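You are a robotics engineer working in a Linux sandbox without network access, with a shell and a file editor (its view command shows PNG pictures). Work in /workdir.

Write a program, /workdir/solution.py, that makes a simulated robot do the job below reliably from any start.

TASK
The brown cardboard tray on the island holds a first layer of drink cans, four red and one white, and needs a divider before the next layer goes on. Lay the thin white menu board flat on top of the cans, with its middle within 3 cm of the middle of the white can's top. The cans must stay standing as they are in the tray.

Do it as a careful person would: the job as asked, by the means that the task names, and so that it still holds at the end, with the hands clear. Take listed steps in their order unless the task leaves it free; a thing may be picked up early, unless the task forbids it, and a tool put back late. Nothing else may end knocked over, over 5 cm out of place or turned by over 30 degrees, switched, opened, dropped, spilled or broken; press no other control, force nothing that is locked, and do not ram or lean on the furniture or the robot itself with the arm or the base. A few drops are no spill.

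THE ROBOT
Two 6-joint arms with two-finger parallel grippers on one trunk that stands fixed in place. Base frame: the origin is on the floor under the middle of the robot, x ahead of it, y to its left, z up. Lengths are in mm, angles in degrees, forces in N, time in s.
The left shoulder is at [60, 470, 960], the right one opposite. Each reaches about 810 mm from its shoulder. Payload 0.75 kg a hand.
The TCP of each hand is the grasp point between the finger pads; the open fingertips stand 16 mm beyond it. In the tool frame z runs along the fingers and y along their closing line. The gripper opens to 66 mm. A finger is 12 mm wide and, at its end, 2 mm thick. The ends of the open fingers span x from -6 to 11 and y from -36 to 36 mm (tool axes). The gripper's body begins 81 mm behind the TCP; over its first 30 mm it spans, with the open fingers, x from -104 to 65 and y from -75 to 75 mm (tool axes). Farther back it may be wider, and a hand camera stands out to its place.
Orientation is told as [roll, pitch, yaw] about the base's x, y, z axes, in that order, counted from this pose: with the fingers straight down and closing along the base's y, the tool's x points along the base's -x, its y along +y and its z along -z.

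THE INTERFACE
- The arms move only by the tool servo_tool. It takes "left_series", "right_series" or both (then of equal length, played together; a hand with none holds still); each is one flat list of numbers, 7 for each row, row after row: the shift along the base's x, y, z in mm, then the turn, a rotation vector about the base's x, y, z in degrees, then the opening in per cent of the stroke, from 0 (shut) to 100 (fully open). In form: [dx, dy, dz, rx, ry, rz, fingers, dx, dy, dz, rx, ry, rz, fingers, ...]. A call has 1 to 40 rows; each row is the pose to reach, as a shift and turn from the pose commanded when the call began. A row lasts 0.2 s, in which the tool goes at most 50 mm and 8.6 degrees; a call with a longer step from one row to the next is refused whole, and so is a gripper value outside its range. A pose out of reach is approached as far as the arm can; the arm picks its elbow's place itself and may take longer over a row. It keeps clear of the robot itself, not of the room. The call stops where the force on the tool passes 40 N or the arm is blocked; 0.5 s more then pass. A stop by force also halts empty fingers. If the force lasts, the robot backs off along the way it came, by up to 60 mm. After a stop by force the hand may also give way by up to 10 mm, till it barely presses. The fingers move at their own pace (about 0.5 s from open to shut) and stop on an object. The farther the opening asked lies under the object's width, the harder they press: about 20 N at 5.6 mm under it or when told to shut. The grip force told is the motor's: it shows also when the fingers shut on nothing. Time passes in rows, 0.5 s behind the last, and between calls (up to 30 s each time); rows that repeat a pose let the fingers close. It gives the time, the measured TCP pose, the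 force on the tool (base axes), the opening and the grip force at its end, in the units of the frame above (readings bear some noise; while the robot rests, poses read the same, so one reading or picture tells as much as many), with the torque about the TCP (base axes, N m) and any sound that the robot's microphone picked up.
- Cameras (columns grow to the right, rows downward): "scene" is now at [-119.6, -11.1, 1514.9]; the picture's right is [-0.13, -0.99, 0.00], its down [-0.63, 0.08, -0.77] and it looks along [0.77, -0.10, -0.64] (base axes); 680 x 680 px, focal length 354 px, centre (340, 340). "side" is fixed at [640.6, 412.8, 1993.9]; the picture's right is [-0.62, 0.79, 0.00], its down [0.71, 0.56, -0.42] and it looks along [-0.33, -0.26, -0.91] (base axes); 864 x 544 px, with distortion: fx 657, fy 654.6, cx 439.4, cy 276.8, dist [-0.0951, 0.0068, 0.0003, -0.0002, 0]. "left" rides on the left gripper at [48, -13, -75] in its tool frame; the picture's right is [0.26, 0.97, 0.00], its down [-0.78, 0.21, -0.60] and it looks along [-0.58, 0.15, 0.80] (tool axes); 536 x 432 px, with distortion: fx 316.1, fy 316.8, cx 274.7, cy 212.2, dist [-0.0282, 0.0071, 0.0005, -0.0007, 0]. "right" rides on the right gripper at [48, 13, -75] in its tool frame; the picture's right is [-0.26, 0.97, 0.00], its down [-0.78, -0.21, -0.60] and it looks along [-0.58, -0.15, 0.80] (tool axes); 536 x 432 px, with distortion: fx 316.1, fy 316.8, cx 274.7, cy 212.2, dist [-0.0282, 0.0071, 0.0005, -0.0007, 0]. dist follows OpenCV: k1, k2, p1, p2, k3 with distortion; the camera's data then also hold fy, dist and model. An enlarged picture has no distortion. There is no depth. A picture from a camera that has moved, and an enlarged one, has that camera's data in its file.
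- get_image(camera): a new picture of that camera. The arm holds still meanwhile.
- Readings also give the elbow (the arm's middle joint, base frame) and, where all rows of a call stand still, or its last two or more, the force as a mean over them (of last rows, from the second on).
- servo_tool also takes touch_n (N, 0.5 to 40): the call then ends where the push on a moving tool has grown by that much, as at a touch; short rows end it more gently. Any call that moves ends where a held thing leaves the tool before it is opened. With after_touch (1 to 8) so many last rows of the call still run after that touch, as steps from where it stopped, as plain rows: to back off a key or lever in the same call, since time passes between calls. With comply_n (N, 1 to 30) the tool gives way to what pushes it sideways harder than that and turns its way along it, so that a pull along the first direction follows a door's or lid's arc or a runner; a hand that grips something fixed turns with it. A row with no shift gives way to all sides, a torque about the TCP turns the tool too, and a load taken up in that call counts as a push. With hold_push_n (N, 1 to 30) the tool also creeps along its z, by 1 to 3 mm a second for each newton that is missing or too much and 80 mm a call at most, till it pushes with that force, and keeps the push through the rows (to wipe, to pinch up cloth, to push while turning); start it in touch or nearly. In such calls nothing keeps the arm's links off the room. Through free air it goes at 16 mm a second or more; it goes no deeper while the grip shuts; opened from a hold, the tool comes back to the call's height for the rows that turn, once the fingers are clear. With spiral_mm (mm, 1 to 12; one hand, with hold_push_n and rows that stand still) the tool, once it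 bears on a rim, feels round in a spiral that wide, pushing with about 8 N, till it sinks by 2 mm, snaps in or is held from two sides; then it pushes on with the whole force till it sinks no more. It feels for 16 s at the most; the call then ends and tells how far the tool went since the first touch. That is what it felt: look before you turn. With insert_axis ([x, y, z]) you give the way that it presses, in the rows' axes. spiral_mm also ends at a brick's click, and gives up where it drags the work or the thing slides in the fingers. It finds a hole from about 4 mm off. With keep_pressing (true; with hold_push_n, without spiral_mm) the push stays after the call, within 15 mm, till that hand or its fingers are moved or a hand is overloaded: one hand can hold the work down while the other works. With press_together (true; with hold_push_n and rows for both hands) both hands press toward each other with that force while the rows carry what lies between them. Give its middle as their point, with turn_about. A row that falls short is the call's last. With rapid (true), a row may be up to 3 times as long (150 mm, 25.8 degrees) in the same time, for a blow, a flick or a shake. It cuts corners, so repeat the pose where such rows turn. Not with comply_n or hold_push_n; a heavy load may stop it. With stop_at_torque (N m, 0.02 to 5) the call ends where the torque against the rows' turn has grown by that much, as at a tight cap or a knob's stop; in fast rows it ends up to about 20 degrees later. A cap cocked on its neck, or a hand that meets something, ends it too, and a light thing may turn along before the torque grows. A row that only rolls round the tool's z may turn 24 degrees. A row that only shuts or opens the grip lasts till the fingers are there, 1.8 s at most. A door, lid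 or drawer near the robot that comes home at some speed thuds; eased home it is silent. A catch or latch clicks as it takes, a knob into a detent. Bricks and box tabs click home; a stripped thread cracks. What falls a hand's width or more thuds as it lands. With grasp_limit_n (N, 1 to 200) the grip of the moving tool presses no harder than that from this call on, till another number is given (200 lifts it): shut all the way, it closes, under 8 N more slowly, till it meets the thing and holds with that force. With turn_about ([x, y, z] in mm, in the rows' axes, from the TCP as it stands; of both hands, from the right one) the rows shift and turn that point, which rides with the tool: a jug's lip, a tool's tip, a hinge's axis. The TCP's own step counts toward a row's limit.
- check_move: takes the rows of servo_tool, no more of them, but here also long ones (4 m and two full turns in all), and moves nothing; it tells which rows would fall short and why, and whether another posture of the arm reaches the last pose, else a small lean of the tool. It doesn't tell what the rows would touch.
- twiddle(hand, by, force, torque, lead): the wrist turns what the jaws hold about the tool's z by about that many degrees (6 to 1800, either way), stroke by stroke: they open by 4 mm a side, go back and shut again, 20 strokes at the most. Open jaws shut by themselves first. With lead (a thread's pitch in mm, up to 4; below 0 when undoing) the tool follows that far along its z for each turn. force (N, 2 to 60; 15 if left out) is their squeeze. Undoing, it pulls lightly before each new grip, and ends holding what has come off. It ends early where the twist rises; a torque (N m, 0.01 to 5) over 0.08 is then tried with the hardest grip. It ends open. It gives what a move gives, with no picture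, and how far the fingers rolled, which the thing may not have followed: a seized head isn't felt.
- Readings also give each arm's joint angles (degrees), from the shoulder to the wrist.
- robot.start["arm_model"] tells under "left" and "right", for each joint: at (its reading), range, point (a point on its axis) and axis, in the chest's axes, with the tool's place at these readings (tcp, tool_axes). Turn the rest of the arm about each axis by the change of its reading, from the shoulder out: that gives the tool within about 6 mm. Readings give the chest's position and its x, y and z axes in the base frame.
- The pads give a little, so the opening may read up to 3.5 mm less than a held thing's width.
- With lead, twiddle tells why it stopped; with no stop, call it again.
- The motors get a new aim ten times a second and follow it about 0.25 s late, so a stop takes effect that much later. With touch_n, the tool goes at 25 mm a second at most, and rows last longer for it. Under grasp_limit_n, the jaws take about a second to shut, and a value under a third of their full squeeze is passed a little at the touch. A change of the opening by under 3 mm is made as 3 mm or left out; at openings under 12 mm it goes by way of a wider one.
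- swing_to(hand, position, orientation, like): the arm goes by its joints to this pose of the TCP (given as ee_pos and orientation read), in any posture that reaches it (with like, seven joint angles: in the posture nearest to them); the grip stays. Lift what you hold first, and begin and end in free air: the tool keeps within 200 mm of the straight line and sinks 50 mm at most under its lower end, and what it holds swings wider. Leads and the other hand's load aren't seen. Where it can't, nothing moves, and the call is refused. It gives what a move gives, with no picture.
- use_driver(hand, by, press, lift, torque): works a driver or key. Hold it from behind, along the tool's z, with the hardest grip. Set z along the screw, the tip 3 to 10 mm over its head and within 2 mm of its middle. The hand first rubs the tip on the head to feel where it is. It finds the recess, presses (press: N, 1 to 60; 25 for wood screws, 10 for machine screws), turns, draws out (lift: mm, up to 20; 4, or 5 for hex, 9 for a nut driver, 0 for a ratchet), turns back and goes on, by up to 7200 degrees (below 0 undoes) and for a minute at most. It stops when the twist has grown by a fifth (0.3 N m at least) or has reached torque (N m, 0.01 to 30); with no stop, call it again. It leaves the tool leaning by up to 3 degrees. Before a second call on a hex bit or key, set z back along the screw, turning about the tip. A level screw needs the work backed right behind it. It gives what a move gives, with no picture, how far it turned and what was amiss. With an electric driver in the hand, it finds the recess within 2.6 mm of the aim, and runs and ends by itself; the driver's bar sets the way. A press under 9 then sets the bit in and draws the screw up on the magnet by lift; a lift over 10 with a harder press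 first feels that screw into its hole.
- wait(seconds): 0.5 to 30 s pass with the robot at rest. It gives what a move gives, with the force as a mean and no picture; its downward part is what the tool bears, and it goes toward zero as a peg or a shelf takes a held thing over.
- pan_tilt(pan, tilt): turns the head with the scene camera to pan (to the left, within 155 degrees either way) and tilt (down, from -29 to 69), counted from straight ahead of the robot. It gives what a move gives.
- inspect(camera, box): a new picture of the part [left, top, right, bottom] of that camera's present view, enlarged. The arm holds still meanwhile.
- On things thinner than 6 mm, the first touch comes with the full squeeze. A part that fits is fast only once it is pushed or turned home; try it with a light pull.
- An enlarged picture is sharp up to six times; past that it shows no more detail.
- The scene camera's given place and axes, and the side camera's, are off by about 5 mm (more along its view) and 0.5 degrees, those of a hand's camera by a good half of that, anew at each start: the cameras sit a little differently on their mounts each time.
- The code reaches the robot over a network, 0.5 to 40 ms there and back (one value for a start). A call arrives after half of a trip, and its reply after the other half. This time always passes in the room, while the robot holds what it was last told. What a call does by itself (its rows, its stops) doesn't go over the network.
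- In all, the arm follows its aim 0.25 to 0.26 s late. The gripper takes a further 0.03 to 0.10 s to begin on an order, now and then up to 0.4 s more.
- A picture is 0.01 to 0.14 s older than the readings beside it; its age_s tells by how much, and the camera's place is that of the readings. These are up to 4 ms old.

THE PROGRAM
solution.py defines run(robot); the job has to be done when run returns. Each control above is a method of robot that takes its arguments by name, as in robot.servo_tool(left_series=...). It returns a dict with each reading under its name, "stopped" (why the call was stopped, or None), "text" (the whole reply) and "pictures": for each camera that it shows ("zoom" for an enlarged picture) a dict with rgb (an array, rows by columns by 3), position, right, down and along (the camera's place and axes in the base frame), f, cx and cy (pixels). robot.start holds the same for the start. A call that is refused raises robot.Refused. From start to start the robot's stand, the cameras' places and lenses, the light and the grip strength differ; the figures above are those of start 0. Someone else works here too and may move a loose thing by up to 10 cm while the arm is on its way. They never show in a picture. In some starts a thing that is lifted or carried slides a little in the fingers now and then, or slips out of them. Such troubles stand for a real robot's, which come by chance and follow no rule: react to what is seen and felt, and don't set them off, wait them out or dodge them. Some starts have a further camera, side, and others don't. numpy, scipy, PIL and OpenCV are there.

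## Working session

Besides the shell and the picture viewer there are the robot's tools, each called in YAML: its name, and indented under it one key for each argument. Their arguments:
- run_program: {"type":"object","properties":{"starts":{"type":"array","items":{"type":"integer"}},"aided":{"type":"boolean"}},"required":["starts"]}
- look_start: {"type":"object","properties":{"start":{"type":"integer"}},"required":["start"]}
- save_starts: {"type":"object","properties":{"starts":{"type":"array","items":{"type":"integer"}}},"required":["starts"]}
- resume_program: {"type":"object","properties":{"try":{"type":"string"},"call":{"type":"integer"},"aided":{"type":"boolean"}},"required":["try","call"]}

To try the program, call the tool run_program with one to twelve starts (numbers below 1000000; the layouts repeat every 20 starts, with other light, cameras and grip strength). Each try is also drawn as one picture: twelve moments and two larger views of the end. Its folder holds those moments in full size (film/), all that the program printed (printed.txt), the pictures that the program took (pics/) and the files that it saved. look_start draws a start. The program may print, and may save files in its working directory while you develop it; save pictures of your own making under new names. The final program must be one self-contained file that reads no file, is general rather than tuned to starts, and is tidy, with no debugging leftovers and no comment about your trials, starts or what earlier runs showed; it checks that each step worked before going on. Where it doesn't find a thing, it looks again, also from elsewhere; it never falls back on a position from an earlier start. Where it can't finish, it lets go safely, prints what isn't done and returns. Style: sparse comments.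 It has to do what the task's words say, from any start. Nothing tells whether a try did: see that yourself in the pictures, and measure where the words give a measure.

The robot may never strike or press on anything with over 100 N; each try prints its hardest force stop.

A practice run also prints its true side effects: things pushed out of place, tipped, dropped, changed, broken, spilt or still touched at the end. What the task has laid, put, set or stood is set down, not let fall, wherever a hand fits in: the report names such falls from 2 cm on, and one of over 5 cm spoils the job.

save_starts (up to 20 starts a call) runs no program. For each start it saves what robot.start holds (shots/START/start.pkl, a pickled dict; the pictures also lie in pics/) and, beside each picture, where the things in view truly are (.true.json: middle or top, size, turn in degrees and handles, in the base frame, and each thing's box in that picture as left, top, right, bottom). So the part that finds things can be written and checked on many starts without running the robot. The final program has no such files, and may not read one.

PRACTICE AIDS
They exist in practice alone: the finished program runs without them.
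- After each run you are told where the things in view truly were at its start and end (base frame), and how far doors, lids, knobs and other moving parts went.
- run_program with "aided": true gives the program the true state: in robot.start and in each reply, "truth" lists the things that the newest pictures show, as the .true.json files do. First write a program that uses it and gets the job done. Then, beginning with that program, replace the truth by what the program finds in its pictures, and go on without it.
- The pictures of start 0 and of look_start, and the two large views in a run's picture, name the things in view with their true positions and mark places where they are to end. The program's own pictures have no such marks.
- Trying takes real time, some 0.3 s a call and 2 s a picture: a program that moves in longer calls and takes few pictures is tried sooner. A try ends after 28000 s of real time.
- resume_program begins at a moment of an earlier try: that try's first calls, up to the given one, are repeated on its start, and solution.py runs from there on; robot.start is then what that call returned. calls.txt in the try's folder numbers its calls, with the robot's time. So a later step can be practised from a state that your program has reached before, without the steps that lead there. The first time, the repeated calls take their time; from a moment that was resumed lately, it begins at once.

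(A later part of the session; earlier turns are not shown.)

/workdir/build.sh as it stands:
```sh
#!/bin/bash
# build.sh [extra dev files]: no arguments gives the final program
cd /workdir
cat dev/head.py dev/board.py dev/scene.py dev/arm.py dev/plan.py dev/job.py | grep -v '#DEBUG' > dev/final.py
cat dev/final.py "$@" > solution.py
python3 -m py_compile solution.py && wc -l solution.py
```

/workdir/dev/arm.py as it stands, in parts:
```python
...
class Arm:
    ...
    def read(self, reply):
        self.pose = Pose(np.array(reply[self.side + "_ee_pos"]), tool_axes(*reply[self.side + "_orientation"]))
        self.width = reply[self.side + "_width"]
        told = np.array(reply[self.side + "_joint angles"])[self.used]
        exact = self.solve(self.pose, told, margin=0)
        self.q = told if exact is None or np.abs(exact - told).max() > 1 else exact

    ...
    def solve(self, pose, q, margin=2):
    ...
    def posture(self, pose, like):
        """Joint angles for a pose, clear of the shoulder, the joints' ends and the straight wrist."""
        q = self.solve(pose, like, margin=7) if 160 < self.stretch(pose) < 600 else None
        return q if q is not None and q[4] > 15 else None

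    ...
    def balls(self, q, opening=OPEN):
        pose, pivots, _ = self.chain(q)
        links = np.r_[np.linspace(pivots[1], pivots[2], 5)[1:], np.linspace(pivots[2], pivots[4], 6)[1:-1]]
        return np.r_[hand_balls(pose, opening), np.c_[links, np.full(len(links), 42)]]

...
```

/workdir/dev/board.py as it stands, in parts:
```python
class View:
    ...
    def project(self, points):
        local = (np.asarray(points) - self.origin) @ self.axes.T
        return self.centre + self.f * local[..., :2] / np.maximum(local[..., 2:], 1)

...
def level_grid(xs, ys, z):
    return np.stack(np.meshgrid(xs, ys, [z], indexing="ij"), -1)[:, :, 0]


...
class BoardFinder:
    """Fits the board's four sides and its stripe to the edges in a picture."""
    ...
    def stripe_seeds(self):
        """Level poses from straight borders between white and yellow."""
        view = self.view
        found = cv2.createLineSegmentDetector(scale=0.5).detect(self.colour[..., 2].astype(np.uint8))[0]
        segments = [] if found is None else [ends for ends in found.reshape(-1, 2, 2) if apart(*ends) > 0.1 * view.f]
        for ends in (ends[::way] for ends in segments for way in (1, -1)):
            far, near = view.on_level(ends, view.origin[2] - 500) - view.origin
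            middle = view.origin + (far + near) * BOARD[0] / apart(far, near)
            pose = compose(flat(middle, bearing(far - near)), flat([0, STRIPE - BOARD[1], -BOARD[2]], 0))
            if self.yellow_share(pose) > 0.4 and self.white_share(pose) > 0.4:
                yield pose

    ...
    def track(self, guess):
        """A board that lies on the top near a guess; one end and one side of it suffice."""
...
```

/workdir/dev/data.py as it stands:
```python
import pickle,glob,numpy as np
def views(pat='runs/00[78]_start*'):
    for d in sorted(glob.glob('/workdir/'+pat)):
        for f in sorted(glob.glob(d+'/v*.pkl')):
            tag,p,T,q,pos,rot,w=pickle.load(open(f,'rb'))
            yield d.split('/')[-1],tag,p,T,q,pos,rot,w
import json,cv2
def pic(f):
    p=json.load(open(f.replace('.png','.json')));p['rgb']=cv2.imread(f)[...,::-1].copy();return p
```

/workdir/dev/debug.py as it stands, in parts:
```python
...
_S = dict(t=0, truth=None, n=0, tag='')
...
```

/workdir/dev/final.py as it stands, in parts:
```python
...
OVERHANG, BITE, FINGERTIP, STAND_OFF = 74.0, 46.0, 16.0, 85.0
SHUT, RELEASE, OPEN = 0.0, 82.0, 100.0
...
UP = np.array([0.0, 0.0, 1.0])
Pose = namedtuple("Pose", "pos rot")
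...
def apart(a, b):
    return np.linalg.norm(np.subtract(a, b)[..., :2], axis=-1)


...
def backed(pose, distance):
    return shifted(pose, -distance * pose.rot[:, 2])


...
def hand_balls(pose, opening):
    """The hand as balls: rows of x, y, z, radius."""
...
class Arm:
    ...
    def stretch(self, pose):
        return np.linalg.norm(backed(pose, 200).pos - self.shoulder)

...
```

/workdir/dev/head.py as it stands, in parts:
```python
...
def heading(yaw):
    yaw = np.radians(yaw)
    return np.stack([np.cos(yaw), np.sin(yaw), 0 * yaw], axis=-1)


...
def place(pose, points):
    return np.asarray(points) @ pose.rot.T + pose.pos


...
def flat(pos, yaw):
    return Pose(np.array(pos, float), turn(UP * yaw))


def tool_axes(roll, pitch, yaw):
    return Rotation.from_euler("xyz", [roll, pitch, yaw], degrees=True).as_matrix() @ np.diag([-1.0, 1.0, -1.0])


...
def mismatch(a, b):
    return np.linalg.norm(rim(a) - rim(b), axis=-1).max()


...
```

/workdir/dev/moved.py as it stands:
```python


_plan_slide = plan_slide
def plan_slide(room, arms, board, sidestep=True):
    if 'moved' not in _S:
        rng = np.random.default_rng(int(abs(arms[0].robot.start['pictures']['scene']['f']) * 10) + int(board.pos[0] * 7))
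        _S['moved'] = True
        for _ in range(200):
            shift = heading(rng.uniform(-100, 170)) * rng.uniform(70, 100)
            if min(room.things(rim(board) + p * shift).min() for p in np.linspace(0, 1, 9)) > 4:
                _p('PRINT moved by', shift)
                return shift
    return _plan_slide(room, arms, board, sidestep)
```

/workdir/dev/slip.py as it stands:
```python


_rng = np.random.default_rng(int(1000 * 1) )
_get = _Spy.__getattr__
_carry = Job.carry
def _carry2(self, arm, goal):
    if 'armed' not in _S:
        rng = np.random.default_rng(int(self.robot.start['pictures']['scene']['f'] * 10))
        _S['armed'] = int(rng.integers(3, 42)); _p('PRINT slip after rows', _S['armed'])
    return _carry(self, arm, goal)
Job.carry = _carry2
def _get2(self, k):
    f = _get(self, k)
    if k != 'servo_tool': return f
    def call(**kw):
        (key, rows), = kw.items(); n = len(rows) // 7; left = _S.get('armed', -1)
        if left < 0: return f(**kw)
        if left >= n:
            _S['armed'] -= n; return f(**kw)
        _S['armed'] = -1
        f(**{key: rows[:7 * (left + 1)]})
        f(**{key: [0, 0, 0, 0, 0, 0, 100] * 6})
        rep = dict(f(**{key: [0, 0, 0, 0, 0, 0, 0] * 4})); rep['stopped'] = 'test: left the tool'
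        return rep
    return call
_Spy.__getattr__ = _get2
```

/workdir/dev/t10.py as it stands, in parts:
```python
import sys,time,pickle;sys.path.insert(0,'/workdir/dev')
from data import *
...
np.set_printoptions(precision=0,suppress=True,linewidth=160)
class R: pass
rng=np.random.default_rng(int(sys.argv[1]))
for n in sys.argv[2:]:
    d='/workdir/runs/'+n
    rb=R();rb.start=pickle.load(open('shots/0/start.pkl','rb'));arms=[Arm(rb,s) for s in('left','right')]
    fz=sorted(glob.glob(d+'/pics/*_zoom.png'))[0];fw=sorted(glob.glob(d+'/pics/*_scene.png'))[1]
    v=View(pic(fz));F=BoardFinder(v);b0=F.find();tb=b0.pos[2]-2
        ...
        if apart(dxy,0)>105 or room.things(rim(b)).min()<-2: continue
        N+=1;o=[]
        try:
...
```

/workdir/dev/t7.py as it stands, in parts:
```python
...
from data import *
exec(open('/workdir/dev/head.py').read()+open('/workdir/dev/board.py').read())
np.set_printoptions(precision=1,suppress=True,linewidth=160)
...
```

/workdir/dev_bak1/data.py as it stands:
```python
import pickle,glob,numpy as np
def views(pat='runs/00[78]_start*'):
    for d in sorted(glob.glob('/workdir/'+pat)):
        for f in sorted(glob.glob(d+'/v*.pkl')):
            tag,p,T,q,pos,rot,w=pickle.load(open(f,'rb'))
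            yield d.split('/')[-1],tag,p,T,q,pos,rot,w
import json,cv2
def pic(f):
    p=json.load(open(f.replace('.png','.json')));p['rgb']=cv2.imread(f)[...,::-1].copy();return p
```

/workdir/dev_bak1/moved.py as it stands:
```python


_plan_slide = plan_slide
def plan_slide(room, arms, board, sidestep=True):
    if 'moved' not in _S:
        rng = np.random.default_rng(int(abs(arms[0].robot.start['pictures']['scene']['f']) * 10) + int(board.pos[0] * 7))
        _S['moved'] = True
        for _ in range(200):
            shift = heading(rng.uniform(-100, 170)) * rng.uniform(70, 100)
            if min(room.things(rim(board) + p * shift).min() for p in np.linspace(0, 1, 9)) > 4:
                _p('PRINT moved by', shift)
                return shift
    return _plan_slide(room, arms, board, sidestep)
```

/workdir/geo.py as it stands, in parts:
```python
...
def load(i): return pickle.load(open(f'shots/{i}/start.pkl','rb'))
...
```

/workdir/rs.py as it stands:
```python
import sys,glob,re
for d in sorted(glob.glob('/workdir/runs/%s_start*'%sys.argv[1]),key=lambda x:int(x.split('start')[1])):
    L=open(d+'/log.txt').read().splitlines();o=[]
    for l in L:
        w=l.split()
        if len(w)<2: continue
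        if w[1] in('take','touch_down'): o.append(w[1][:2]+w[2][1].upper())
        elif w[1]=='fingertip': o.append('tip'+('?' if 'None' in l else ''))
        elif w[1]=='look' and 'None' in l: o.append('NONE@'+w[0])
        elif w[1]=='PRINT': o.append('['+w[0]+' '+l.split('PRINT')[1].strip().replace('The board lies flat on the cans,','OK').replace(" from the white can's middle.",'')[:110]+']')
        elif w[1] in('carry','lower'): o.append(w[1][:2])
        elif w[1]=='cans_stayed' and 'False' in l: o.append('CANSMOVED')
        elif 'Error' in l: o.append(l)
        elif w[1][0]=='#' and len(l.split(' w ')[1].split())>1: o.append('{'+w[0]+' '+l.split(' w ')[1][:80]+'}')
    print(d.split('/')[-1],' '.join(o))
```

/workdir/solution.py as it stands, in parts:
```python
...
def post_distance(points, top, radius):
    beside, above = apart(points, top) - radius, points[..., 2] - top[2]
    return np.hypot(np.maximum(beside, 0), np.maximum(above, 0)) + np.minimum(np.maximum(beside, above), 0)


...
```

```bash
cd /workdir && cat > dev/t12.py <<'E'
import sys,time,re;sys.path.insert(0,'/workdir/dev')
from data import *
exec(open('/workdir/dev/head.py').read()+open('/workdir/dev/board.py').read())
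np.set_printoptions(precision=1,suppress=True,linewidth=160)
cases=['013_start29/037:411.4,253.4,913,-1.5','013_start30/039:368,239.6,913,0.4','013_start31/009:466.6,116,923.3,-0.6','013_start32/032:437.7,172.5,911,0.3','013_start34/034:542.2,94.9,915,-0.2']
rng=np.random.default_rng(0)
for a in cases:
    f,g=a.split(':');g=[float(x) for x in g.split(',')];F=BoardFinder(View(pic('/workdir/runs/'+f.replace('/','/pics/')+'_zoom.png')))
    T=flat(g[:3],g[3]);F.find=lambda g:None
    b=F.track(T);print(f,b and b.pos-T.pos)
    res=[]
    for k in range(40):
        d=heading(rng.uniform(0,360))*rng.uniform(0,100);G=flat(T.pos+d,g[3]+rng.choice([0,rng.uniform(-15,15)]))
        b=F.track(G)
        if b is not None and mismatch(b,T)>6: print('   wrong',d,b.pos-T.pos,'%.0f'%mismatch(b,G))
        res.append((np.linalg.norm(d),b is not None))
    print('   found near',np.mean([r[1] for r in res if r[0]<30]))
E
python3 dev/t12.py; sed -i 's/^class R: pass/class R:\n    def check_move(self,**k): return {"text":"every row is in reach"}/; s/N+=1;o=\[\]/N+=1;o=[];[a.tried.clear() for a in arms]/' dev/t10.py; python3 dev/t10.py 1 013_start27 013_start28 013_start29 013_start30
```

```text
013_start29/037 [ 4.3 -1.1 -0. ]
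   found near 1.0
013_start30/039 [ 2.8 -1.1  0. ]
   found near 0.9
013_start31/009 [-0.2  0.1 -0. ]
   found near 1.0
013_start32/032 [1.2 0.3 0. ]
   found near 1.0
013_start34/034 [ 1.5 -2.5 -0. ]
   found near 1.0
013_start27 30 30 43
013_start28 30 30 44
013_start29 30 30 40
   [ 71. -13.] -40 ['noslide']
013_start30 29 30 37
```

```bash
cd /workdir && ./build.sh dev/debug.py dev/moved.py
```

```text
1113 solution.py
```

run_program:
  starts: [30,29,35,36,37,38,39,40,41,42]

```text
start 30: the program ran to its end; ended at 105 s after 74 calls; force stops 0; side effects: none; picture: runs/015_start30/film.png
truly, at the start (base frame, mm): magnetic menu board middle [510.0, 180.0, 922.0], turned -90.0 degrees; soda can middle [490.0, -70.0, 985.0], turned -90.0 degrees; soda can middle [435.0, -145.0, 985.0], turned -90.0 degrees; soda can middle [435.0, 5.0, 985.0], turned -90.0 degrees; spoon middle [394.0, 385.0, 1021.0], turned -132.0 degrees; cardboard tray middle [490.0, -70.0, 955.0], turned -90.0 degrees; spoon middle [403.0, 395.0, 1020.0], turned -132.0 degrees; soda can middle [545.0, -145.0, 985.0], turned -90.0 degrees; soda can middle [545.0, 5.0, 985.0], turned -90.0 degrees; spoon middle [434.0, 430.0, 1015.0], turned -132.0 degrees; fork middle [372.0, 445.0, 1015.0], turned 48.0 degrees; spoon middle [439.0, 435.0, 1016.0], turned -132.0 degrees; fork middle [375.0, 448.0, 1015.0], turned 48.0 degrees; cutlery caddy middle [405.0, 440.0, 994.0], turned -42.0 degrees; fork middle [408.0, 486.0, 1020.0], turned 48.0 degrees; fork middle [416.0, 494.0, 1020.0], turned 47.0 degrees
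truly, at the end (base frame, mm): magnetic menu board middle [493.0, -70.0, 1048.0], turned -114.0 degrees; soda can middle [490.0, -70.0, 985.0], turned -90.0 degrees; fork middle [372.0, 445.0, 1015.0], turned 48.0 degrees; fork middle [375.0, 448.0, 1015.0], turned 48.0 degrees; spoon middle [394.0, 385.0, 1021.0], turned -132.0 degrees; spoon middle [403.0, 395.0, 1020.0], turned -132.0 degrees; fork middle [408.0, 486.0, 1020.0], turned 48.0 degrees; fork middle [416.0, 494.0, 1020.0], turned 47.0 degrees; spoon middle [434.0, 430.0, 1015.0], turned -132.0 degrees; spoon middle [439.0, 435.0, 1016.0], turned -132.0 degrees; cutlery caddy middle [405.0, 440.0, 994.0], turned -42.0 degrees
The board lies flat on the cans, 1 mm from the white can's middle.

start 29: the program ran to its end; ended at 106 s after 78 calls; force stops 0; side effects: none; picture: runs/015_start29/film.png
truly, at the start (base frame, mm): magnetic menu board middle [560.0, 180.0, 922.0], turned -90.0 degrees; soda can middle [540.0, -70.0, 985.0], turned -90.0 degrees; fork middle [458.0, 486.0, 1020.0], turned 48.0 degrees; fork middle [466.0, 494.0, 1020.0], turned 47.0 degrees; fork middle [425.0, 449.0, 1015.0], turned 48.0 degrees; fork middle [422.0, 445.0, 1015.0], turned 48.0 degrees; cutlery caddy middle [455.0, 440.0, 994.0], turned -42.0 degrees; spoon middle [489.0, 435.0, 1016.0], turned -132.0 degrees; spoon middle [484.0, 430.0, 1015.0], turned -132.0 degrees; spoon middle [452.0, 395.0, 1020.0], turned -132.0 degrees; spoon middle [444.0, 385.0, 1021.0], turned -132.0 degrees; soda can middle [485.0, -145.0, 985.0], turned -90.0 degrees
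truly, at the end (base frame, mm): magnetic menu board middle [541.0, -69.0, 1048.0], turned -112.0 degrees; soda can middle [540.0, -70.0, 985.0], turned -90.0 degrees; fork middle [422.0, 445.0, 1015.0], turned 48.0 degrees; fork middle [425.0, 449.0, 1015.0], turned 48.0 degrees; spoon middle [444.0, 385.0, 1021.0], turned -132.0 degrees; spoon middle [452.0, 395.0, 1020.0], turned -132.0 degrees; fork middle [458.0, 486.0, 1020.0], turned 48.0 degrees; fork middle [466.0, 494.0, 1020.0], turned 47.0 degrees; spoon middle [484.0, 430.0, 1015.0], turned -132.0 degrees; spoon middle [489.0, 435.0, 1016.0], turned -132.0 degrees; cutlery caddy middle [455.0, 440.0, 994.0], turned -42.0 degrees
truly, parts that move: island top near drawer slides from 0 (shut) to 390 (open) mm: 0 at the start, 0 to 0 on the way, 0 at the end
The board lies flat on the cans, 3 mm from the white can's middle.

start 35: the program ran to its end; ended at 110 s after 76 calls; force stops 0; side effects: none; picture: runs/015_start35/film.png
truly, at the start (base frame, mm): magnetic menu board middle [460.0, 130.0, 922.0], turned -90.0 degrees; soda can middle [440.0, -120.0, 985.0], turned -90.0 degrees; soda can middle [385.0, -45.0, 985.0], turned -90.0 degrees; soda can middle [385.0, -195.0, 985.0], turned -90.0 degrees; spoon middle [344.0, 335.0, 1021.0], turned -132.0 degrees; spoon middle [352.0, 345.0, 1020.0], turned -132.0 degrees; cardboard tray middle [440.0, -120.0, 955.0], turned -90.0 degrees; soda can middle [495.0, -45.0, 985.0], turned -90.0 degrees; spoon middle [384.0, 380.0, 1015.0], turned -132.0 degrees; spoon middle [389.0, 385.0, 1016.0], turned -132.0 degrees; fork middle [322.0, 395.0, 1015.0], turned 48.0 degrees; soda can middle [495.0, -195.0, 985.0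], turned -90.0 degrees; fork middle [325.0, 399.0, 1015.0], turned 48.0 degrees; cutlery caddy middle [355.0, 390.0, 994.0], turned -42.0 degrees; fork middle [358.0, 436.0, 1020.0], turned 48.0 degrees; fork middle [366.0, 444.0, 1020.0], turned 47.0 degrees
truly, at the end (base frame, mm): magnetic menu board middle [438.0, -119.0, 1048.0], turned -91.0 degrees; soda can middle [440.0, -120.0, 985.0], turned -90.0 degrees; fork middle [358.0, 436.0, 1020.0], turned 48.0 degrees; fork middle [325.0, 399.0, 1015.0], turned 48.0 degrees; fork middle [322.0, 395.0, 1015.0], turned 48.0 degrees; fork middle [366.0, 444.0, 1020.0], turned 47.0 degrees; spoon middle [352.0, 345.0, 1020.0], turned -132.0 degrees; spoon middle [344.0, 335.0, 1021.0], turned -132.0 degrees; spoon middle [389.0, 385.0, 1016.0], turned -132.0 degrees; spoon middle [384.0, 380.0, 1015.0], turned -132.0 degrees; cutlery caddy middle [355.0, 390.0, 994.0], turned -42.0 degrees; soda can middle [385.0, -195.0, 985.0], turned -90.0 degrees
The board lies flat on the cans, 2 mm from the white can's middle.

start 36: the program ran to its end; ended at 109 s after 75 calls; force stops 0; side effects: none; picture: runs/015_start36/film.png
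truly, at the start (base frame, mm): magnetic menu board middle [460.0, 130.0, 922.0], turned -90.0 degrees; soda can middle [440.0, -120.0, 985.0], turned -90.0 degrees; soda can middle [385.0, -45.0, 985.0], turned -90.0 degrees; soda can middle [385.0, -195.0, 985.0], turned -90.0 degrees; cardboard tray middle [440.0, -120.0, 955.0], turned -90.0 degrees; spoon middle [344.0, 335.0, 1021.0], turned -132.0 degrees; spoon middle [353.0, 345.0, 1020.0], turned -132.0 degrees; soda can middle [495.0, -45.0, 985.0], turned -90.0 degrees; soda can middle [495.0, -195.0, 985.0], turned -90.0 degrees; spoon middle [384.0, 380.0, 1015.0], turned -132.0 degrees; spoon middle [389.0, 385.0, 1016.0], turned -132.0 degrees; fork middle [322.0, 395.0, 1015.0], turned 48.0 degrees; cutlery caddy middle [355.0, 390.0, 994.0], turned -42.0 degrees
truly, at the end (base frame, mm): magnetic menu board middle [438.0, -114.0, 1048.0], turned -84.0 degrees; soda can middle [440.0, -120.0, 985.0], turned -90.0 degrees; fork middle [358.0, 436.0, 1019.0], turned 48.0 degrees; fork middle [325.0, 399.0, 1015.0], turned 48.0 degrees; fork middle [322.0, 395.0, 1015.0], turned 48.0 degrees; fork middle [366.0, 444.0, 1020.0], turned 47.0 degrees; spoon middle [353.0, 345.0, 1020.0], turned -132.0 degrees; spoon middle [344.0, 335.0, 1021.0], turned -132.0 degrees; spoon middle [389.0, 385.0, 1016.0], turned -132.0 degrees; spoon middle [384.0, 380.0, 1015.0], turned -132.0 degrees; cutlery caddy middle [355.0, 390.0, 994.0], turned -42.0 degrees; soda can middle [385.0, -195.0, 985.0], turned -90.0 degrees
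The board lies flat on the cans, 6 mm from the white can's middle.

start 37: the program ran to its end; ended at 114 s after 78 calls; force stops 0; side effects: none; picture: runs/015_start37/film.png
truly, at the start (base frame, mm): magnetic menu board middle [460.0, 130.0, 922.0], turned -90.0 degrees; soda can middle [440.0, -120.0, 985.0], turned -90.0 degrees; soda can middle [385.0, -45.0, 985.0], turned -90.0 degrees; soda can middle [385.0, -195.0, 985.0], turned -90.0 degrees; spoon middle [344.0, 335.0, 1021.0], turned -132.0 degrees; spoon middle [353.0, 345.0, 1020.0], turned -132.0 degrees; cardboard tray middle [440.0, -120.0, 955.0], turned -90.0 degrees; soda can middle [495.0, -45.0, 985.0], turned -90.0 degrees; spoon middle [384.0, 380.0, 1015.0], turned -132.0 degrees; soda can middle [495.0, -195.0, 985.0], turned -90.0 degrees; spoon middle [389.0, 385.0, 1016.0], turned -132.0 degrees; fork middle [322.0, 395.0, 1015.0], turned 48.0 degrees; fork middle [325.0, 399.0, 1015.0], turned 48.0 degrees; cutlery caddy middle [355.0, 390.0, 994.0], turned -42.0 degrees; fork middle [358.0, 436.0, 1020.0], turned 48.0 degrees; fork middle [366.0, 444.0, 1020.0], turned 47.0 degrees
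truly, at the end (base frame, mm): magnetic menu board middle [441.0, -120.0, 1048.0], turned -110.0 degrees; soda can middle [440.0, -120.0, 985.0], turned -90.0 degrees; fork middle [358.0, 436.0, 1020.0], turned 48.0 degrees; fork middle [325.0, 399.0, 1015.0], turned 48.0 degrees; fork middle [322.0, 395.0, 1015.0], turned 48.0 degrees; fork middle [366.0, 444.0, 1020.0], turned 47.0 degrees; spoon middle [353.0, 345.0, 1020.0], turned -132.0 degrees; spoon middle [344.0, 335.0, 1021.0], turned -132.0 degrees; spoon middle [389.0, 385.0, 1016.0], turned -132.0 degrees; spoon middle [384.0, 380.0, 1015.0], turned -132.0 degrees; cutlery caddy middle [355.0, 390.0, 994.0], turned -42.0 degrees; soda can middle [385.0, -195.0, 985.0], turned -90.0 degrees
The board lies flat on the cans, 0 mm from the white can's middle.

start 38: the program ran to its end; ended at 117 s after 79 calls; force stops 0; side effects: none; picture: runs/015_start38/film.png
truly, at the start (base frame, mm): magnetic menu board middle [460.0, 130.0, 922.0], turned -90.0 degrees; soda can middle [440.0, -120.0, 985.0], turned -90.0 degrees; soda can middle [385.0, -195.0, 985.0], turned -90.0 degrees; soda can middle [385.0, -45.0, 985.0], turned -90.0 degrees; spoon middle [344.0, 335.0, 1021.0], turned -132.0 degrees; cardboard tray middle [440.0, -120.0, 955.0], turned -90.0 degrees; spoon middle [353.0, 345.0, 1020.0], turned -132.0 degrees; soda can middle [495.0, -195.0, 985.0], turned -90.0 degrees; soda can middle [495.0, -45.0, 985.0], turned -90.0 degrees; spoon middle [384.0, 380.0, 1015.0], turned -132.0 degrees; spoon middle [389.0, 385.0, 1016.0], turned -132.0 degrees; fork middle [322.0, 395.0, 1015.0], turned 48.0 degrees; fork middle [325.0, 399.0, 1015.0], turned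 48.0 degrees; cutlery caddy middle [355.0, 390.0, 994.0], turned -42.0 degrees; fork middle [358.0, 436.0, 1020.0], turned 48.0 degrees; fork middle [366.0, 444.0, 1020.0], turned 47.0 degrees
truly, at the end (base frame, mm): magnetic menu board middle [441.0, -119.0, 1048.0], turned -79.0 degrees; soda can middle [440.0, -120.0, 985.0], turned -90.0 degrees; fork middle [358.0, 436.0, 1020.0], turned 48.0 degrees; fork middle [325.0, 399.0, 1015.0], turned 48.0 degrees; fork middle [366.0, 444.0, 1020.0], turned 47.0 degrees; fork middle [322.0, 395.0, 1015.0], turned 48.0 degrees; spoon middle [353.0, 345.0, 1020.0], turned -132.0 degrees; spoon middle [344.0, 335.0, 1021.0], turned -132.0 degrees; spoon middle [389.0, 385.0, 1016.0], turned -132.0 degrees; spoon middle [384.0, 380.0, 1015.0], turned -132.0 degrees; cutlery caddy middle [355.0, 390.0, 994.0], turned -42.0 degrees; soda can middle [385.0, -195.0, 985.0], turned -90.0 degrees; soda can middle [495.0, -195.0, 985.0], turned -90.0 degrees
The board lies flat on the cans, 1 mm from the white can's middle.

start 39: the program ran to its end; ended at 106 s after 72 calls; force stops 0; side effects: none; picture: runs/015_start39/film.png
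truly, at the start (base frame, mm): magnetic menu board middle [460.0, 130.0, 922.0], turned -90.0 degrees; soda can middle [440.0, -120.0, 985.0], turned -90.0 degrees; soda can middle [385.0, -45.0, 985.0], turned -90.0 degrees; soda can middle [385.0, -195.0, 985.0], turned -90.0 degrees; spoon middle [344.0, 335.0, 1021.0], turned -132.0 degrees; spoon middle [352.0, 345.0, 1020.0], turned -132.0 degrees; cardboard tray middle [440.0, -120.0, 955.0], turned -90.0 degrees; soda can middle [495.0, -45.0, 985.0], turned -90.0 degrees; soda can middle [495.0, -195.0, 985.0], turned -90.0 degrees; spoon middle [384.0, 380.0, 1015.0], turned -132.0 degrees; spoon middle [389.0, 385.0, 1016.0], turned -132.0 degrees; fork middle [322.0, 395.0, 1015.0], turned 48.0 degrees; fork middle [325.0, 399.0, 1015.0], turned 48.0 degrees; cutlery caddy middle [355.0, 390.0, 994.0], turned -42.0 degrees; fork middle [358.0, 436.0, 1020.0], turned 48.0 degrees; fork middle [366.0, 444.0, 1020.0], turned 47.0 degrees
truly, at the end (base frame, mm): magnetic menu board middle [440.0, -119.0, 1048.0], turned -82.0 degrees; soda can middle [440.0, -120.0, 985.0], turned -90.0 degrees; fork middle [358.0, 436.0, 1020.0], turned 48.0 degrees; fork middle [325.0, 399.0, 1015.0], turned 48.0 degrees; fork middle [322.0, 395.0, 1015.0], turned 48.0 degrees; fork middle [366.0, 444.0, 1020.0], turned 47.0 degrees; spoon middle [352.0, 345.0, 1020.0], turned -132.0 degrees; spoon middle [344.0, 335.0, 1021.0], turned -132.0 degrees; spoon middle [389.0, 385.0, 1016.0], turned -132.0 degrees; spoon middle [384.0, 380.0, 1015.0], turned -132.0 degrees; cutlery caddy middle [355.0, 390.0, 994.0], turned -42.0 degrees; soda can middle [385.0, -195.0, 985.0], turned -90.0 degrees; soda can middle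 [495.0, -195.0, 985.0], turned -90.0 degrees
The board lies flat on the cans, 2 mm from the white can's middle.

start 40: the program ran to its end; ended at 115 s after 78 calls; force stops 0; side effects: none; picture: runs/015_start40/film.png
truly, at the start (base frame, mm): magnetic menu board middle [560.0, 80.0, 922.0], turned -90.0 degrees; soda can middle [540.0, -170.0, 985.0], turned -90.0 degrees; soda can middle [485.0, -95.0, 985.0], turned -90.0 degrees; spoon middle [444.0, 285.0, 1021.0], turned -132.0 degrees; spoon middle [452.0, 295.0, 1020.0], turned -132.0 degrees; soda can middle [485.0, -245.0, 985.0], turned -90.0 degrees; fork middle [422.0, 345.0, 1015.0], turned 48.0 degrees; fork middle [425.0, 349.0, 1015.0], turned 48.0 degrees; spoon middle [484.0, 330.0, 1015.0], turned -132.0 degrees; spoon middle [489.0, 335.0, 1016.0], turned -132.0 degrees; cardboard tray middle [540.0, -170.0, 955.0], turned -90.0 degrees; cutlery caddy middle [455.0, 340.0, 994.0], turned -42.0 degrees; soda can middle [595.0, -95.0, 985.0], turned -90.0 degrees; fork middle [458.0, 386.0, 1020.0], turned 48.0 degrees; fork middle [466.0, 394.0, 1020.0], turned 47.0 degrees; soda can middle [595.0, -245.0, 985.0], turned -90.0 degrees
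truly, at the end (base frame, mm): magnetic menu board middle [535.0, -172.0, 1048.0], turned -114.0 degrees; soda can middle [540.0, -170.0, 985.0], turned -90.0 degrees; fork middle [422.0, 345.0, 1015.0], turned 48.0 degrees; fork middle [425.0, 349.0, 1015.0], turned 48.0 degrees; fork middle [458.0, 386.0, 1019.0], turned 48.0 degrees; fork middle [466.0, 394.0, 1020.0], turned 47.0 degrees; spoon middle [444.0, 285.0, 1021.0], turned -132.0 degrees; spoon middle [452.0, 295.0, 1020.0], turned -132.0 degrees; spoon middle [484.0, 330.0, 1015.0], turned -132.0 degrees; spoon middle [489.0, 335.0, 1016.0], turned -132.0 degrees; cutlery caddy middle [455.0, 340.0, 994.0], turned -42.0 degrees; soda can middle [485.0, -245.0, 985.0], turned -90.0 degrees
The board lies flat on the cans, 5 mm from the white can's middle.

start 41: the program ran to its end; ended at 104 s after 73 calls; force stops 0; side effects: none; picture: runs/015_start41/film.png
truly, at the start (base frame, mm): magnetic menu board middle [560.0, 180.0, 922.0], turned -90.0 degrees; soda can middle [540.0, -70.0, 985.0], turned -90.0 degrees; spoon middle [444.0, 385.0, 1021.0], turned -132.0 degrees; spoon middle [452.0, 395.0, 1020.0], turned -132.0 degrees; soda can middle [485.0, 5.0, 985.0], turned -90.0 degrees; fork middle [422.0, 445.0, 1015.0], turned 48.0 degrees; spoon middle [484.0, 430.0, 1015.0], turned -132.0 degrees; fork middle [425.0, 449.0, 1015.0], turned 48.0 degrees; spoon middle [489.0, 435.0, 1016.0], turned -132.0 degrees; cutlery caddy middle [455.0, 440.0, 994.0], turned -42.0 degrees; fork middle [458.0, 486.0, 1020.0], turned 48.0 degrees; fork middle [466.0, 494.0, 1020.0], turned 47.0 degrees; soda can middle [595.0, 5.0, 985.0], turned -90.0 degrees; cardboard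 tray middle [540.0, -70.0, 955.0], turned -90.0 degrees; soda can middle [485.0, -145.0, 985.0], turned -90.0 degrees
truly, at the end (base frame, mm): magnetic menu board middle [538.0, -70.0, 1048.0], turned -113.0 degrees; soda can middle [540.0, -70.0, 985.0], turned -90.0 degrees; fork middle [422.0, 445.0, 1015.0], turned 48.0 degrees; fork middle [425.0, 449.0, 1015.0], turned 48.0 degrees; spoon middle [444.0, 385.0, 1021.0], turned -132.0 degrees; spoon middle [452.0, 395.0, 1020.0], turned -132.0 degrees; fork middle [458.0, 486.0, 1020.0], turned 48.0 degrees; fork middle [466.0, 494.0, 1020.0], turned 47.0 degrees; spoon middle [484.0, 430.0, 1015.0], turned -132.0 degrees; spoon middle [489.0, 435.0, 1016.0], turned -132.0 degrees; cutlery caddy middle [455.0, 440.0, 994.0], turned -42.0 degrees
truly, parts that move: island top near drawer slides from 0 (shut) to 390 (open) mm: 0 at the start, 0 to 0 on the way, 0 at the end
The board lies flat on the cans, 3 mm from the white can's middle.

start 42: the program ran to its end; ended at 102 s after 71 calls; force stops 0; side effects: none; picture: runs/015_start42/film.png
truly, at the start (base frame, mm): magnetic menu board middle [510.0, 180.0, 922.0], turned -90.0 degrees; soda can middle [490.0, -70.0, 985.0], turned -90.0 degrees; soda can middle [435.0, -145.0, 985.0], turned -90.0 degrees; soda can middle [435.0, 5.0, 985.0], turned -90.0 degrees; fork middle [416.0, 494.0, 1020.0], turned 47.0 degrees; fork middle [408.0, 486.0, 1020.0], turned 48.0 degrees; fork middle [375.0, 449.0, 1015.0], turned 48.0 degrees; fork middle [372.0, 445.0, 1015.0], turned 48.0 degrees; cardboard tray middle [490.0, -70.0, 955.0], turned -90.0 degrees; soda can middle [545.0, -145.0, 985.0], turned -90.0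 degrees; soda can middle [545.0, 5.0, 985.0], turned -90.0 degrees; spoon middle [439.0, 435.0, 1016.0], turned -132.0 degrees; spoon middle [434.0, 430.0, 1015.0], turned -132.0 degrees; cutlery caddy middle [405.0, 440.0, 994.0], turned -42.0 degrees; spoon middle [402.0, 395.0, 1020.0], turned -132.0 degrees; spoon middle [394.0, 385.0, 1021.0], turned -132.0 degrees
truly, at the end (base frame, mm): magnetic menu board middle [490.0, -65.0, 1048.0], turned -114.0 degrees; soda can middle [490.0, -70.0, 985.0], turned -90.0 degrees; fork middle [372.0, 445.0, 1015.0], turned 48.0 degrees; fork middle [375.0, 449.0, 1015.0], turned 48.0 degrees; spoon middle [394.0, 385.0, 1021.0], turned -132.0 degrees; spoon middle [402.0, 395.0, 1020.0], turned -132.0 degrees; fork middle [408.0, 486.0, 1020.0], turned 48.0 degrees; fork middle [416.0, 494.0, 1020.0], turned 47.0 degrees; spoon middle [434.0, 430.0, 1015.0], turned -132.0 degrees; spoon middle [439.0, 435.0, 1016.0], turned -132.0 degrees; cutlery caddy middle [405.0, 440.0, 994.0], turned -42.0 degrees
The board lies flat on the cans, 4 mm from the white can's middle.
```

```bash
cd /workdir && ls runs | tail -12 | tr '\n' ' ' && wc -l solution.py && python3 rs.py 015 | cut -c1-220; echo; grep -h 'check' runs/015_*/log.txt | cut -c7-150 | sort | uniq -c | sort -rn | head; grep -H "\['row" runs/015_*/log.txt | cut -c1-260 | head -20; grep -c 'look -> None' runs/015_*/log.txt | tr '\n' ' '; grep -h -i 'hardest\|force' runs/015_*/printed.txt | head -3
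```

```text
013_start34 014_start30 015_start29 015_start30 015_start35 015_start36 015_start37 015_start38 015_start39 015_start40 015_start41 015_start42 1113 solution.py
015_start29 [5.3 moved by [-40.4  70.8   0. ]] toL toL taL tip tip ca lo [106.1 OK 3 mm]
015_start30 [10.1 moved by [80.1 36.9  0. ]] toL toL taL tip ca lo [105.2 OK 1 mm]
015_start35 [10.6 moved by [-65.3  63.3   0. ]] toL toL taL tip ca lo [110.0 OK 2 mm]
015_start36 [10.4 moved by [-61.   72.9   0. ]] toL toL taL {61.4 65.9   ["row 3 (row 3: the arm would meet the robot's body; short by 6.0 mm and } {65.2 65.9   ["row 5 (row 5: the arm would meet the robot's body; short 
015_start37 [10.4 moved by [-76.3  49.1   0. ]] toL toL taR tip ca lo [113.4 OK 0 mm]
015_start38 [10.4 moved by [ 64.  -30.5  -0. ]] toL toL taL tip tip ca lo [116.5 OK 1 mm]
015_start39 [10.0 moved by [-87.8  41.2   0. ]] toL toL taL tip ca lo [105.8 OK 2 mm]
015_start40 [10.5 moved by [18.9 92.7  0. ]] toL toL taR tip ca lo [115.0 OK 5 mm]
015_start41 [6.6 moved by [66.8 46.4  0. ]] toL toL taL tip ca lo [103.6 OK 3 mm]
015_start42 [8.7 moved by [-73.2  43.1   0. ]] toL toL taL tip ca lo [101.8 OK 4 mm]

     40    check every row is in reach
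runs/015_start29/log.txt:0 runs/015_start30/log.txt:0 runs/015_start35/log.txt:0 runs/015_start36/log.txt:0 runs/015_start37/log.txt:0 runs/015_start38/log.txt:0 runs/015_start39/log.txt:0 runs/015_start40/log.txt:0 runs/015_start41/log.txt:0 runs/015_start42/log.txt:0 
```

```bash
cd /workdir && awk '/ take /{f=1} f' runs/015_start36/log.txt | grep -v find_clutter | cut -c1-210 | head -24; grep -l "would meet" runs/015_*/log.txt
```

```text
 50.8 take (left <[204.9 248.8 910.1] y-19.3 t90.2> <[309.3 214.6 909.8] y0.7 t0.3>)
 60.2    #35 left 40 [ 82.2 266.6 966.6] F [-4.3 -0.9  5.7] w 65.9   
 61.4    #36 left 3 [117.7 270.4 914.9] F [ -7.1 -10.1  11.1] w 65.9   ["row 3 (row 3: the arm would meet the robot's body; short by 6.0 mm and 0.0 degrees)"]
 62.1    #37 left 1 [121.2 271.7 912.6] F [-14.7 -23.4   1. ] w 65.9   
 62.8    #38 left 1 [123.1 272.8 912.3] F [-12.4 -28.8  -2.3] w 65.9   
 63.5    #39 left 1 [123.9 273.3 912.6] F [-12.5 -33.8  -2.3] w 65.9   
 63.5 look -> <[309.4 214.7 909.7] y0.7 t0.3> 0.1s []
 65.2    #41 left 9 [172.8 276.7 911.5] F [-4.6 -4.2  5. ] w 65.9   ["row 5 (row 5: the arm would meet the robot's body; short by 5.0 mm and 0.0 degrees)"]
 66.7    #42 left 5 [205.9 249.4 910.8] F [ 0.1  5.  -0.4] w 65.9   
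 68.6    #43 left 5 [206.5 248.8 918.4] F [-0.6  5.   9.3] w 3.8   
 68.6 look -> <[308.7 214.2 916.5] y1.0 t5.8> 0.2s []
 68.6 fingertip -> [231.2 284.7 912.2] 0.0s 
 70.7    #45 left 5 [206.4 248.  914.6] F [3.3 4.3 8.4] w 65.9   
 72.2    #46 left 5 [194.7 209.3 917.5] F [  1.2   4.5 -11. ] w 65.9   
 73.0    #47 left 1 [194.4 206.8 921.8] F [ -1.2   4.7 -10.5] w 65.9   
 74.9    #48 left 5 [194.5 206.5 924.8] F [1.1 3.9 0.2] w 3.2   
 74.9 look -> <[309.6 214.2 910.4] y1.2 t0.3> 0.1s []
 74.9 fingertip -> [221.4 241.5 914.1] 0.0s 
 74.9 carry (left <[ 441.5 -112.5 1036.1] y5.2 t0.0>)
 76.4    #50 left 4 [194.9 206.1 952.5] F [ -3.3  -7.8 -12.3] w 2.9   
 76.4 look -> <[309.7 212.8 931.3] y1.0 t2.9> 0.1s []
 79.7    #52 left 13 [ 194.   206.8 1102.3] F [-1.5 -1.5 -9. ] w 2.9   
 79.7 look -> <[ 305.1  200.3 1066.9] y-1.5 t3.9> 0.1s []
 86.4    #54 left 30 [ 329.  -124.2 1100.4] F [-5.  26.  -2.8] w 2.9   
runs/015_start36/log.txt
```

```bash
cd /workdir && cat > dev/t13.py <<'E'
import sys,re,pickle;sys.path.insert(0,'/workdir/dev')
from data import *
exec(open('/workdir/dev/final.py').read())
np.set_printoptions(precision=0,suppress=True,linewidth=160)
class R: pass
rb=R();rb.start=pickle.load(open('shots/0/start.pkl','rb'));arms={s:Arm(rb,s) for s in('left','right')}
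print(arms['left'].pivots[:2])
out=[]
for f in sorted(glob.glob('/workdir/runs/01[01235]_*/log.txt')):
    L=open(f).read().split('\n')
    for i,l in enumerate(L):
        m=re.search(r' take \((\w+) <\[(.*?)\] y(\S+) t(\S+)>',l)
        if not m or abs(float(m.group(4))-90)>3: continue
        a=arms[m.group(1)];p=np.array(m.group(2).split(),float);ah=heading(float(m.group(3)))
        h=backed(Pose(p,np.c_[np.cross(a.sign*UP,ah),a.sign*UP,ah]),STAND_OFF)
        b=hand_balls(h,OPEN);d=apart(b[:,:3],a.pivots[0])-b[:,3]
        F=[]
        for k in L[i+1:]:
            if 'look' in k or 'let_go' in k: break
            mm=re.search(r'F \[(.*?)\]',k)
            if mm: F.append(np.linalg.norm(np.array(mm.group(1).split(),float)))
        out.append((round(d.min()),round(a.stretch(h)),int(d.argmin()),round(max(F)),a.side,f.split('/')[-2]))
seen=set()
for o in sorted(out):
    if o[-1] in seen: continue
    seen.add(o[-1])
    if len(seen)<22: print(o)
print(len(out), 'max force', max(o[3] for o in out))
E
python3 dev/t13.py
```

```text
[[ 60. 470. 912.]
 [ 60. 470. 960.]]
(77, 128, 15, 9, 'left', '013_start30')
(98, 184, 11, 36, 'left', '015_start36')
(107, 154, 15, 15, 'left', '010_start9')
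(107, 186, 11, 16, 'left', '015_start35')
(111, 186, 11, 14, 'left', '013_start33')
(135, 183, 15, 16, 'left', '013_start32')
(143, 213, 11, 15, 'left', '015_start39')
(163, 227, 11, 15, 'left', '015_start38')
(171, 238, 11, 11, 'left', '013_start34')
(177, 244, 11, 10, 'left', '010_start15')
(180, 247, 11, 12, 'left', '011_start19')
(180, 248, 11, 14, 'left', '012_start23')
(181, 254, 11, 15, 'left', '011_start20463')
(183, 243, 11, 16, 'left', '013_start31')
(190, 255, 11, 14, 'left', '011_start16')
(208, 294, 11, 10, 'left', '010_start14')
(212, 302, 11, 12, 'left', '011_start5302')
(213, 299, 11, 9, 'left', '010_start13')
(217, 300, 11, 9, 'left', '011_start17')
(219, 307, 11, 12, 'left', '011_start654326')
(220, 306, 11, 11, 'left', '011_start900107')
56 max force 36
```

```bash
cd /workdir && python3 - <<'E'
def sub(f, a, b):
    s=open(f).read(); assert s.count(a)==1,(f,a,s.count(a)); open(f,'w').write(s.replace(a,b))
sub('dev/arm.py','''        q = self.solve(pose, like, margin=7) if 160 < self.stretch(pose) < 600 else None
''','''        balls = hand_balls(pose, OPEN)
        clear = (post_distance(balls[:, :3], self.shoulder + 50 * UP, 140) > balls[:, 3]).all()
        q = self.solve(pose, like, margin=7) if clear and self.stretch(pose) < 600 else None
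''')
sub('dev/board.py','''        segments = [] if found is None else [ends for ends in found.reshape(-1, 2, 2) if apart(*ends) > 0.1 * view.f]
''','''        segments = [] if found is None else [s for s in found.reshape(-1, 2, 2) if apart(*s) > 0.1 * view.f]
''')
E
./build.sh && awk 'length>120 {print FNR": "$0}' solution.py; (python3 dev/t10.py 2 013_start27 013_start28 & python3 dev/t10.py 3 013_start29 013_start30 & python3 dev/t10.py 4 013_start31 013_start32; wait)
```

```text
1042 solution.py
273:         pixels = self.view.project(place(pose, level_grid(np.linspace(4 - x, x - 4, 30), np.linspace(low, high, 12), z)))
013_start29 30 30 72
013_start30 30 30 71
013_start31 30 30 75
013_start32 30 30 68
013_start27 30 30 84
013_start28 30 30 69
```

```bash
cd /workdir && python3 - <<'E'
def sub(f, a, b):
    s=open(f).read(); assert s.count(a)==1,(f,a,s.count(a)); open(f,'w').write(s.replace(a,b))
sub('dev/board.py','''        pixels = self.view.project(place(pose, level_grid(np.linspace(4 - x, x - 4, 30), np.linspace(low, high, 12), z)))
''','''        points = level_grid(np.linspace(4 - x, x - 4, 30), np.linspace(low, high, 12), z)
        pixels = self.view.project(place(pose, points))
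''')
sub('dev/slip.py','''        f(**{key: [0, 0, 0, 0, 0, 0, 100] * 6})
''','''        h = key.split('_')[0]; z = tool_axes(*_S['rep'][h + '_orientation'])[:, 2]
        f(**{key: [0, 0, 0, 0, 0, 0, 100] * 2 + [float(x) for k in (20, 45, 60, 60) for x in (*(-k * z), 0, 0, 0, 100)]})
''')
sub('dev/slip.py','rng.integers(3, 42)','rng.integers(24, 44)')
E
./build.sh dev/debug.py dev/slip.py
```

```text
1130 solution.py
```

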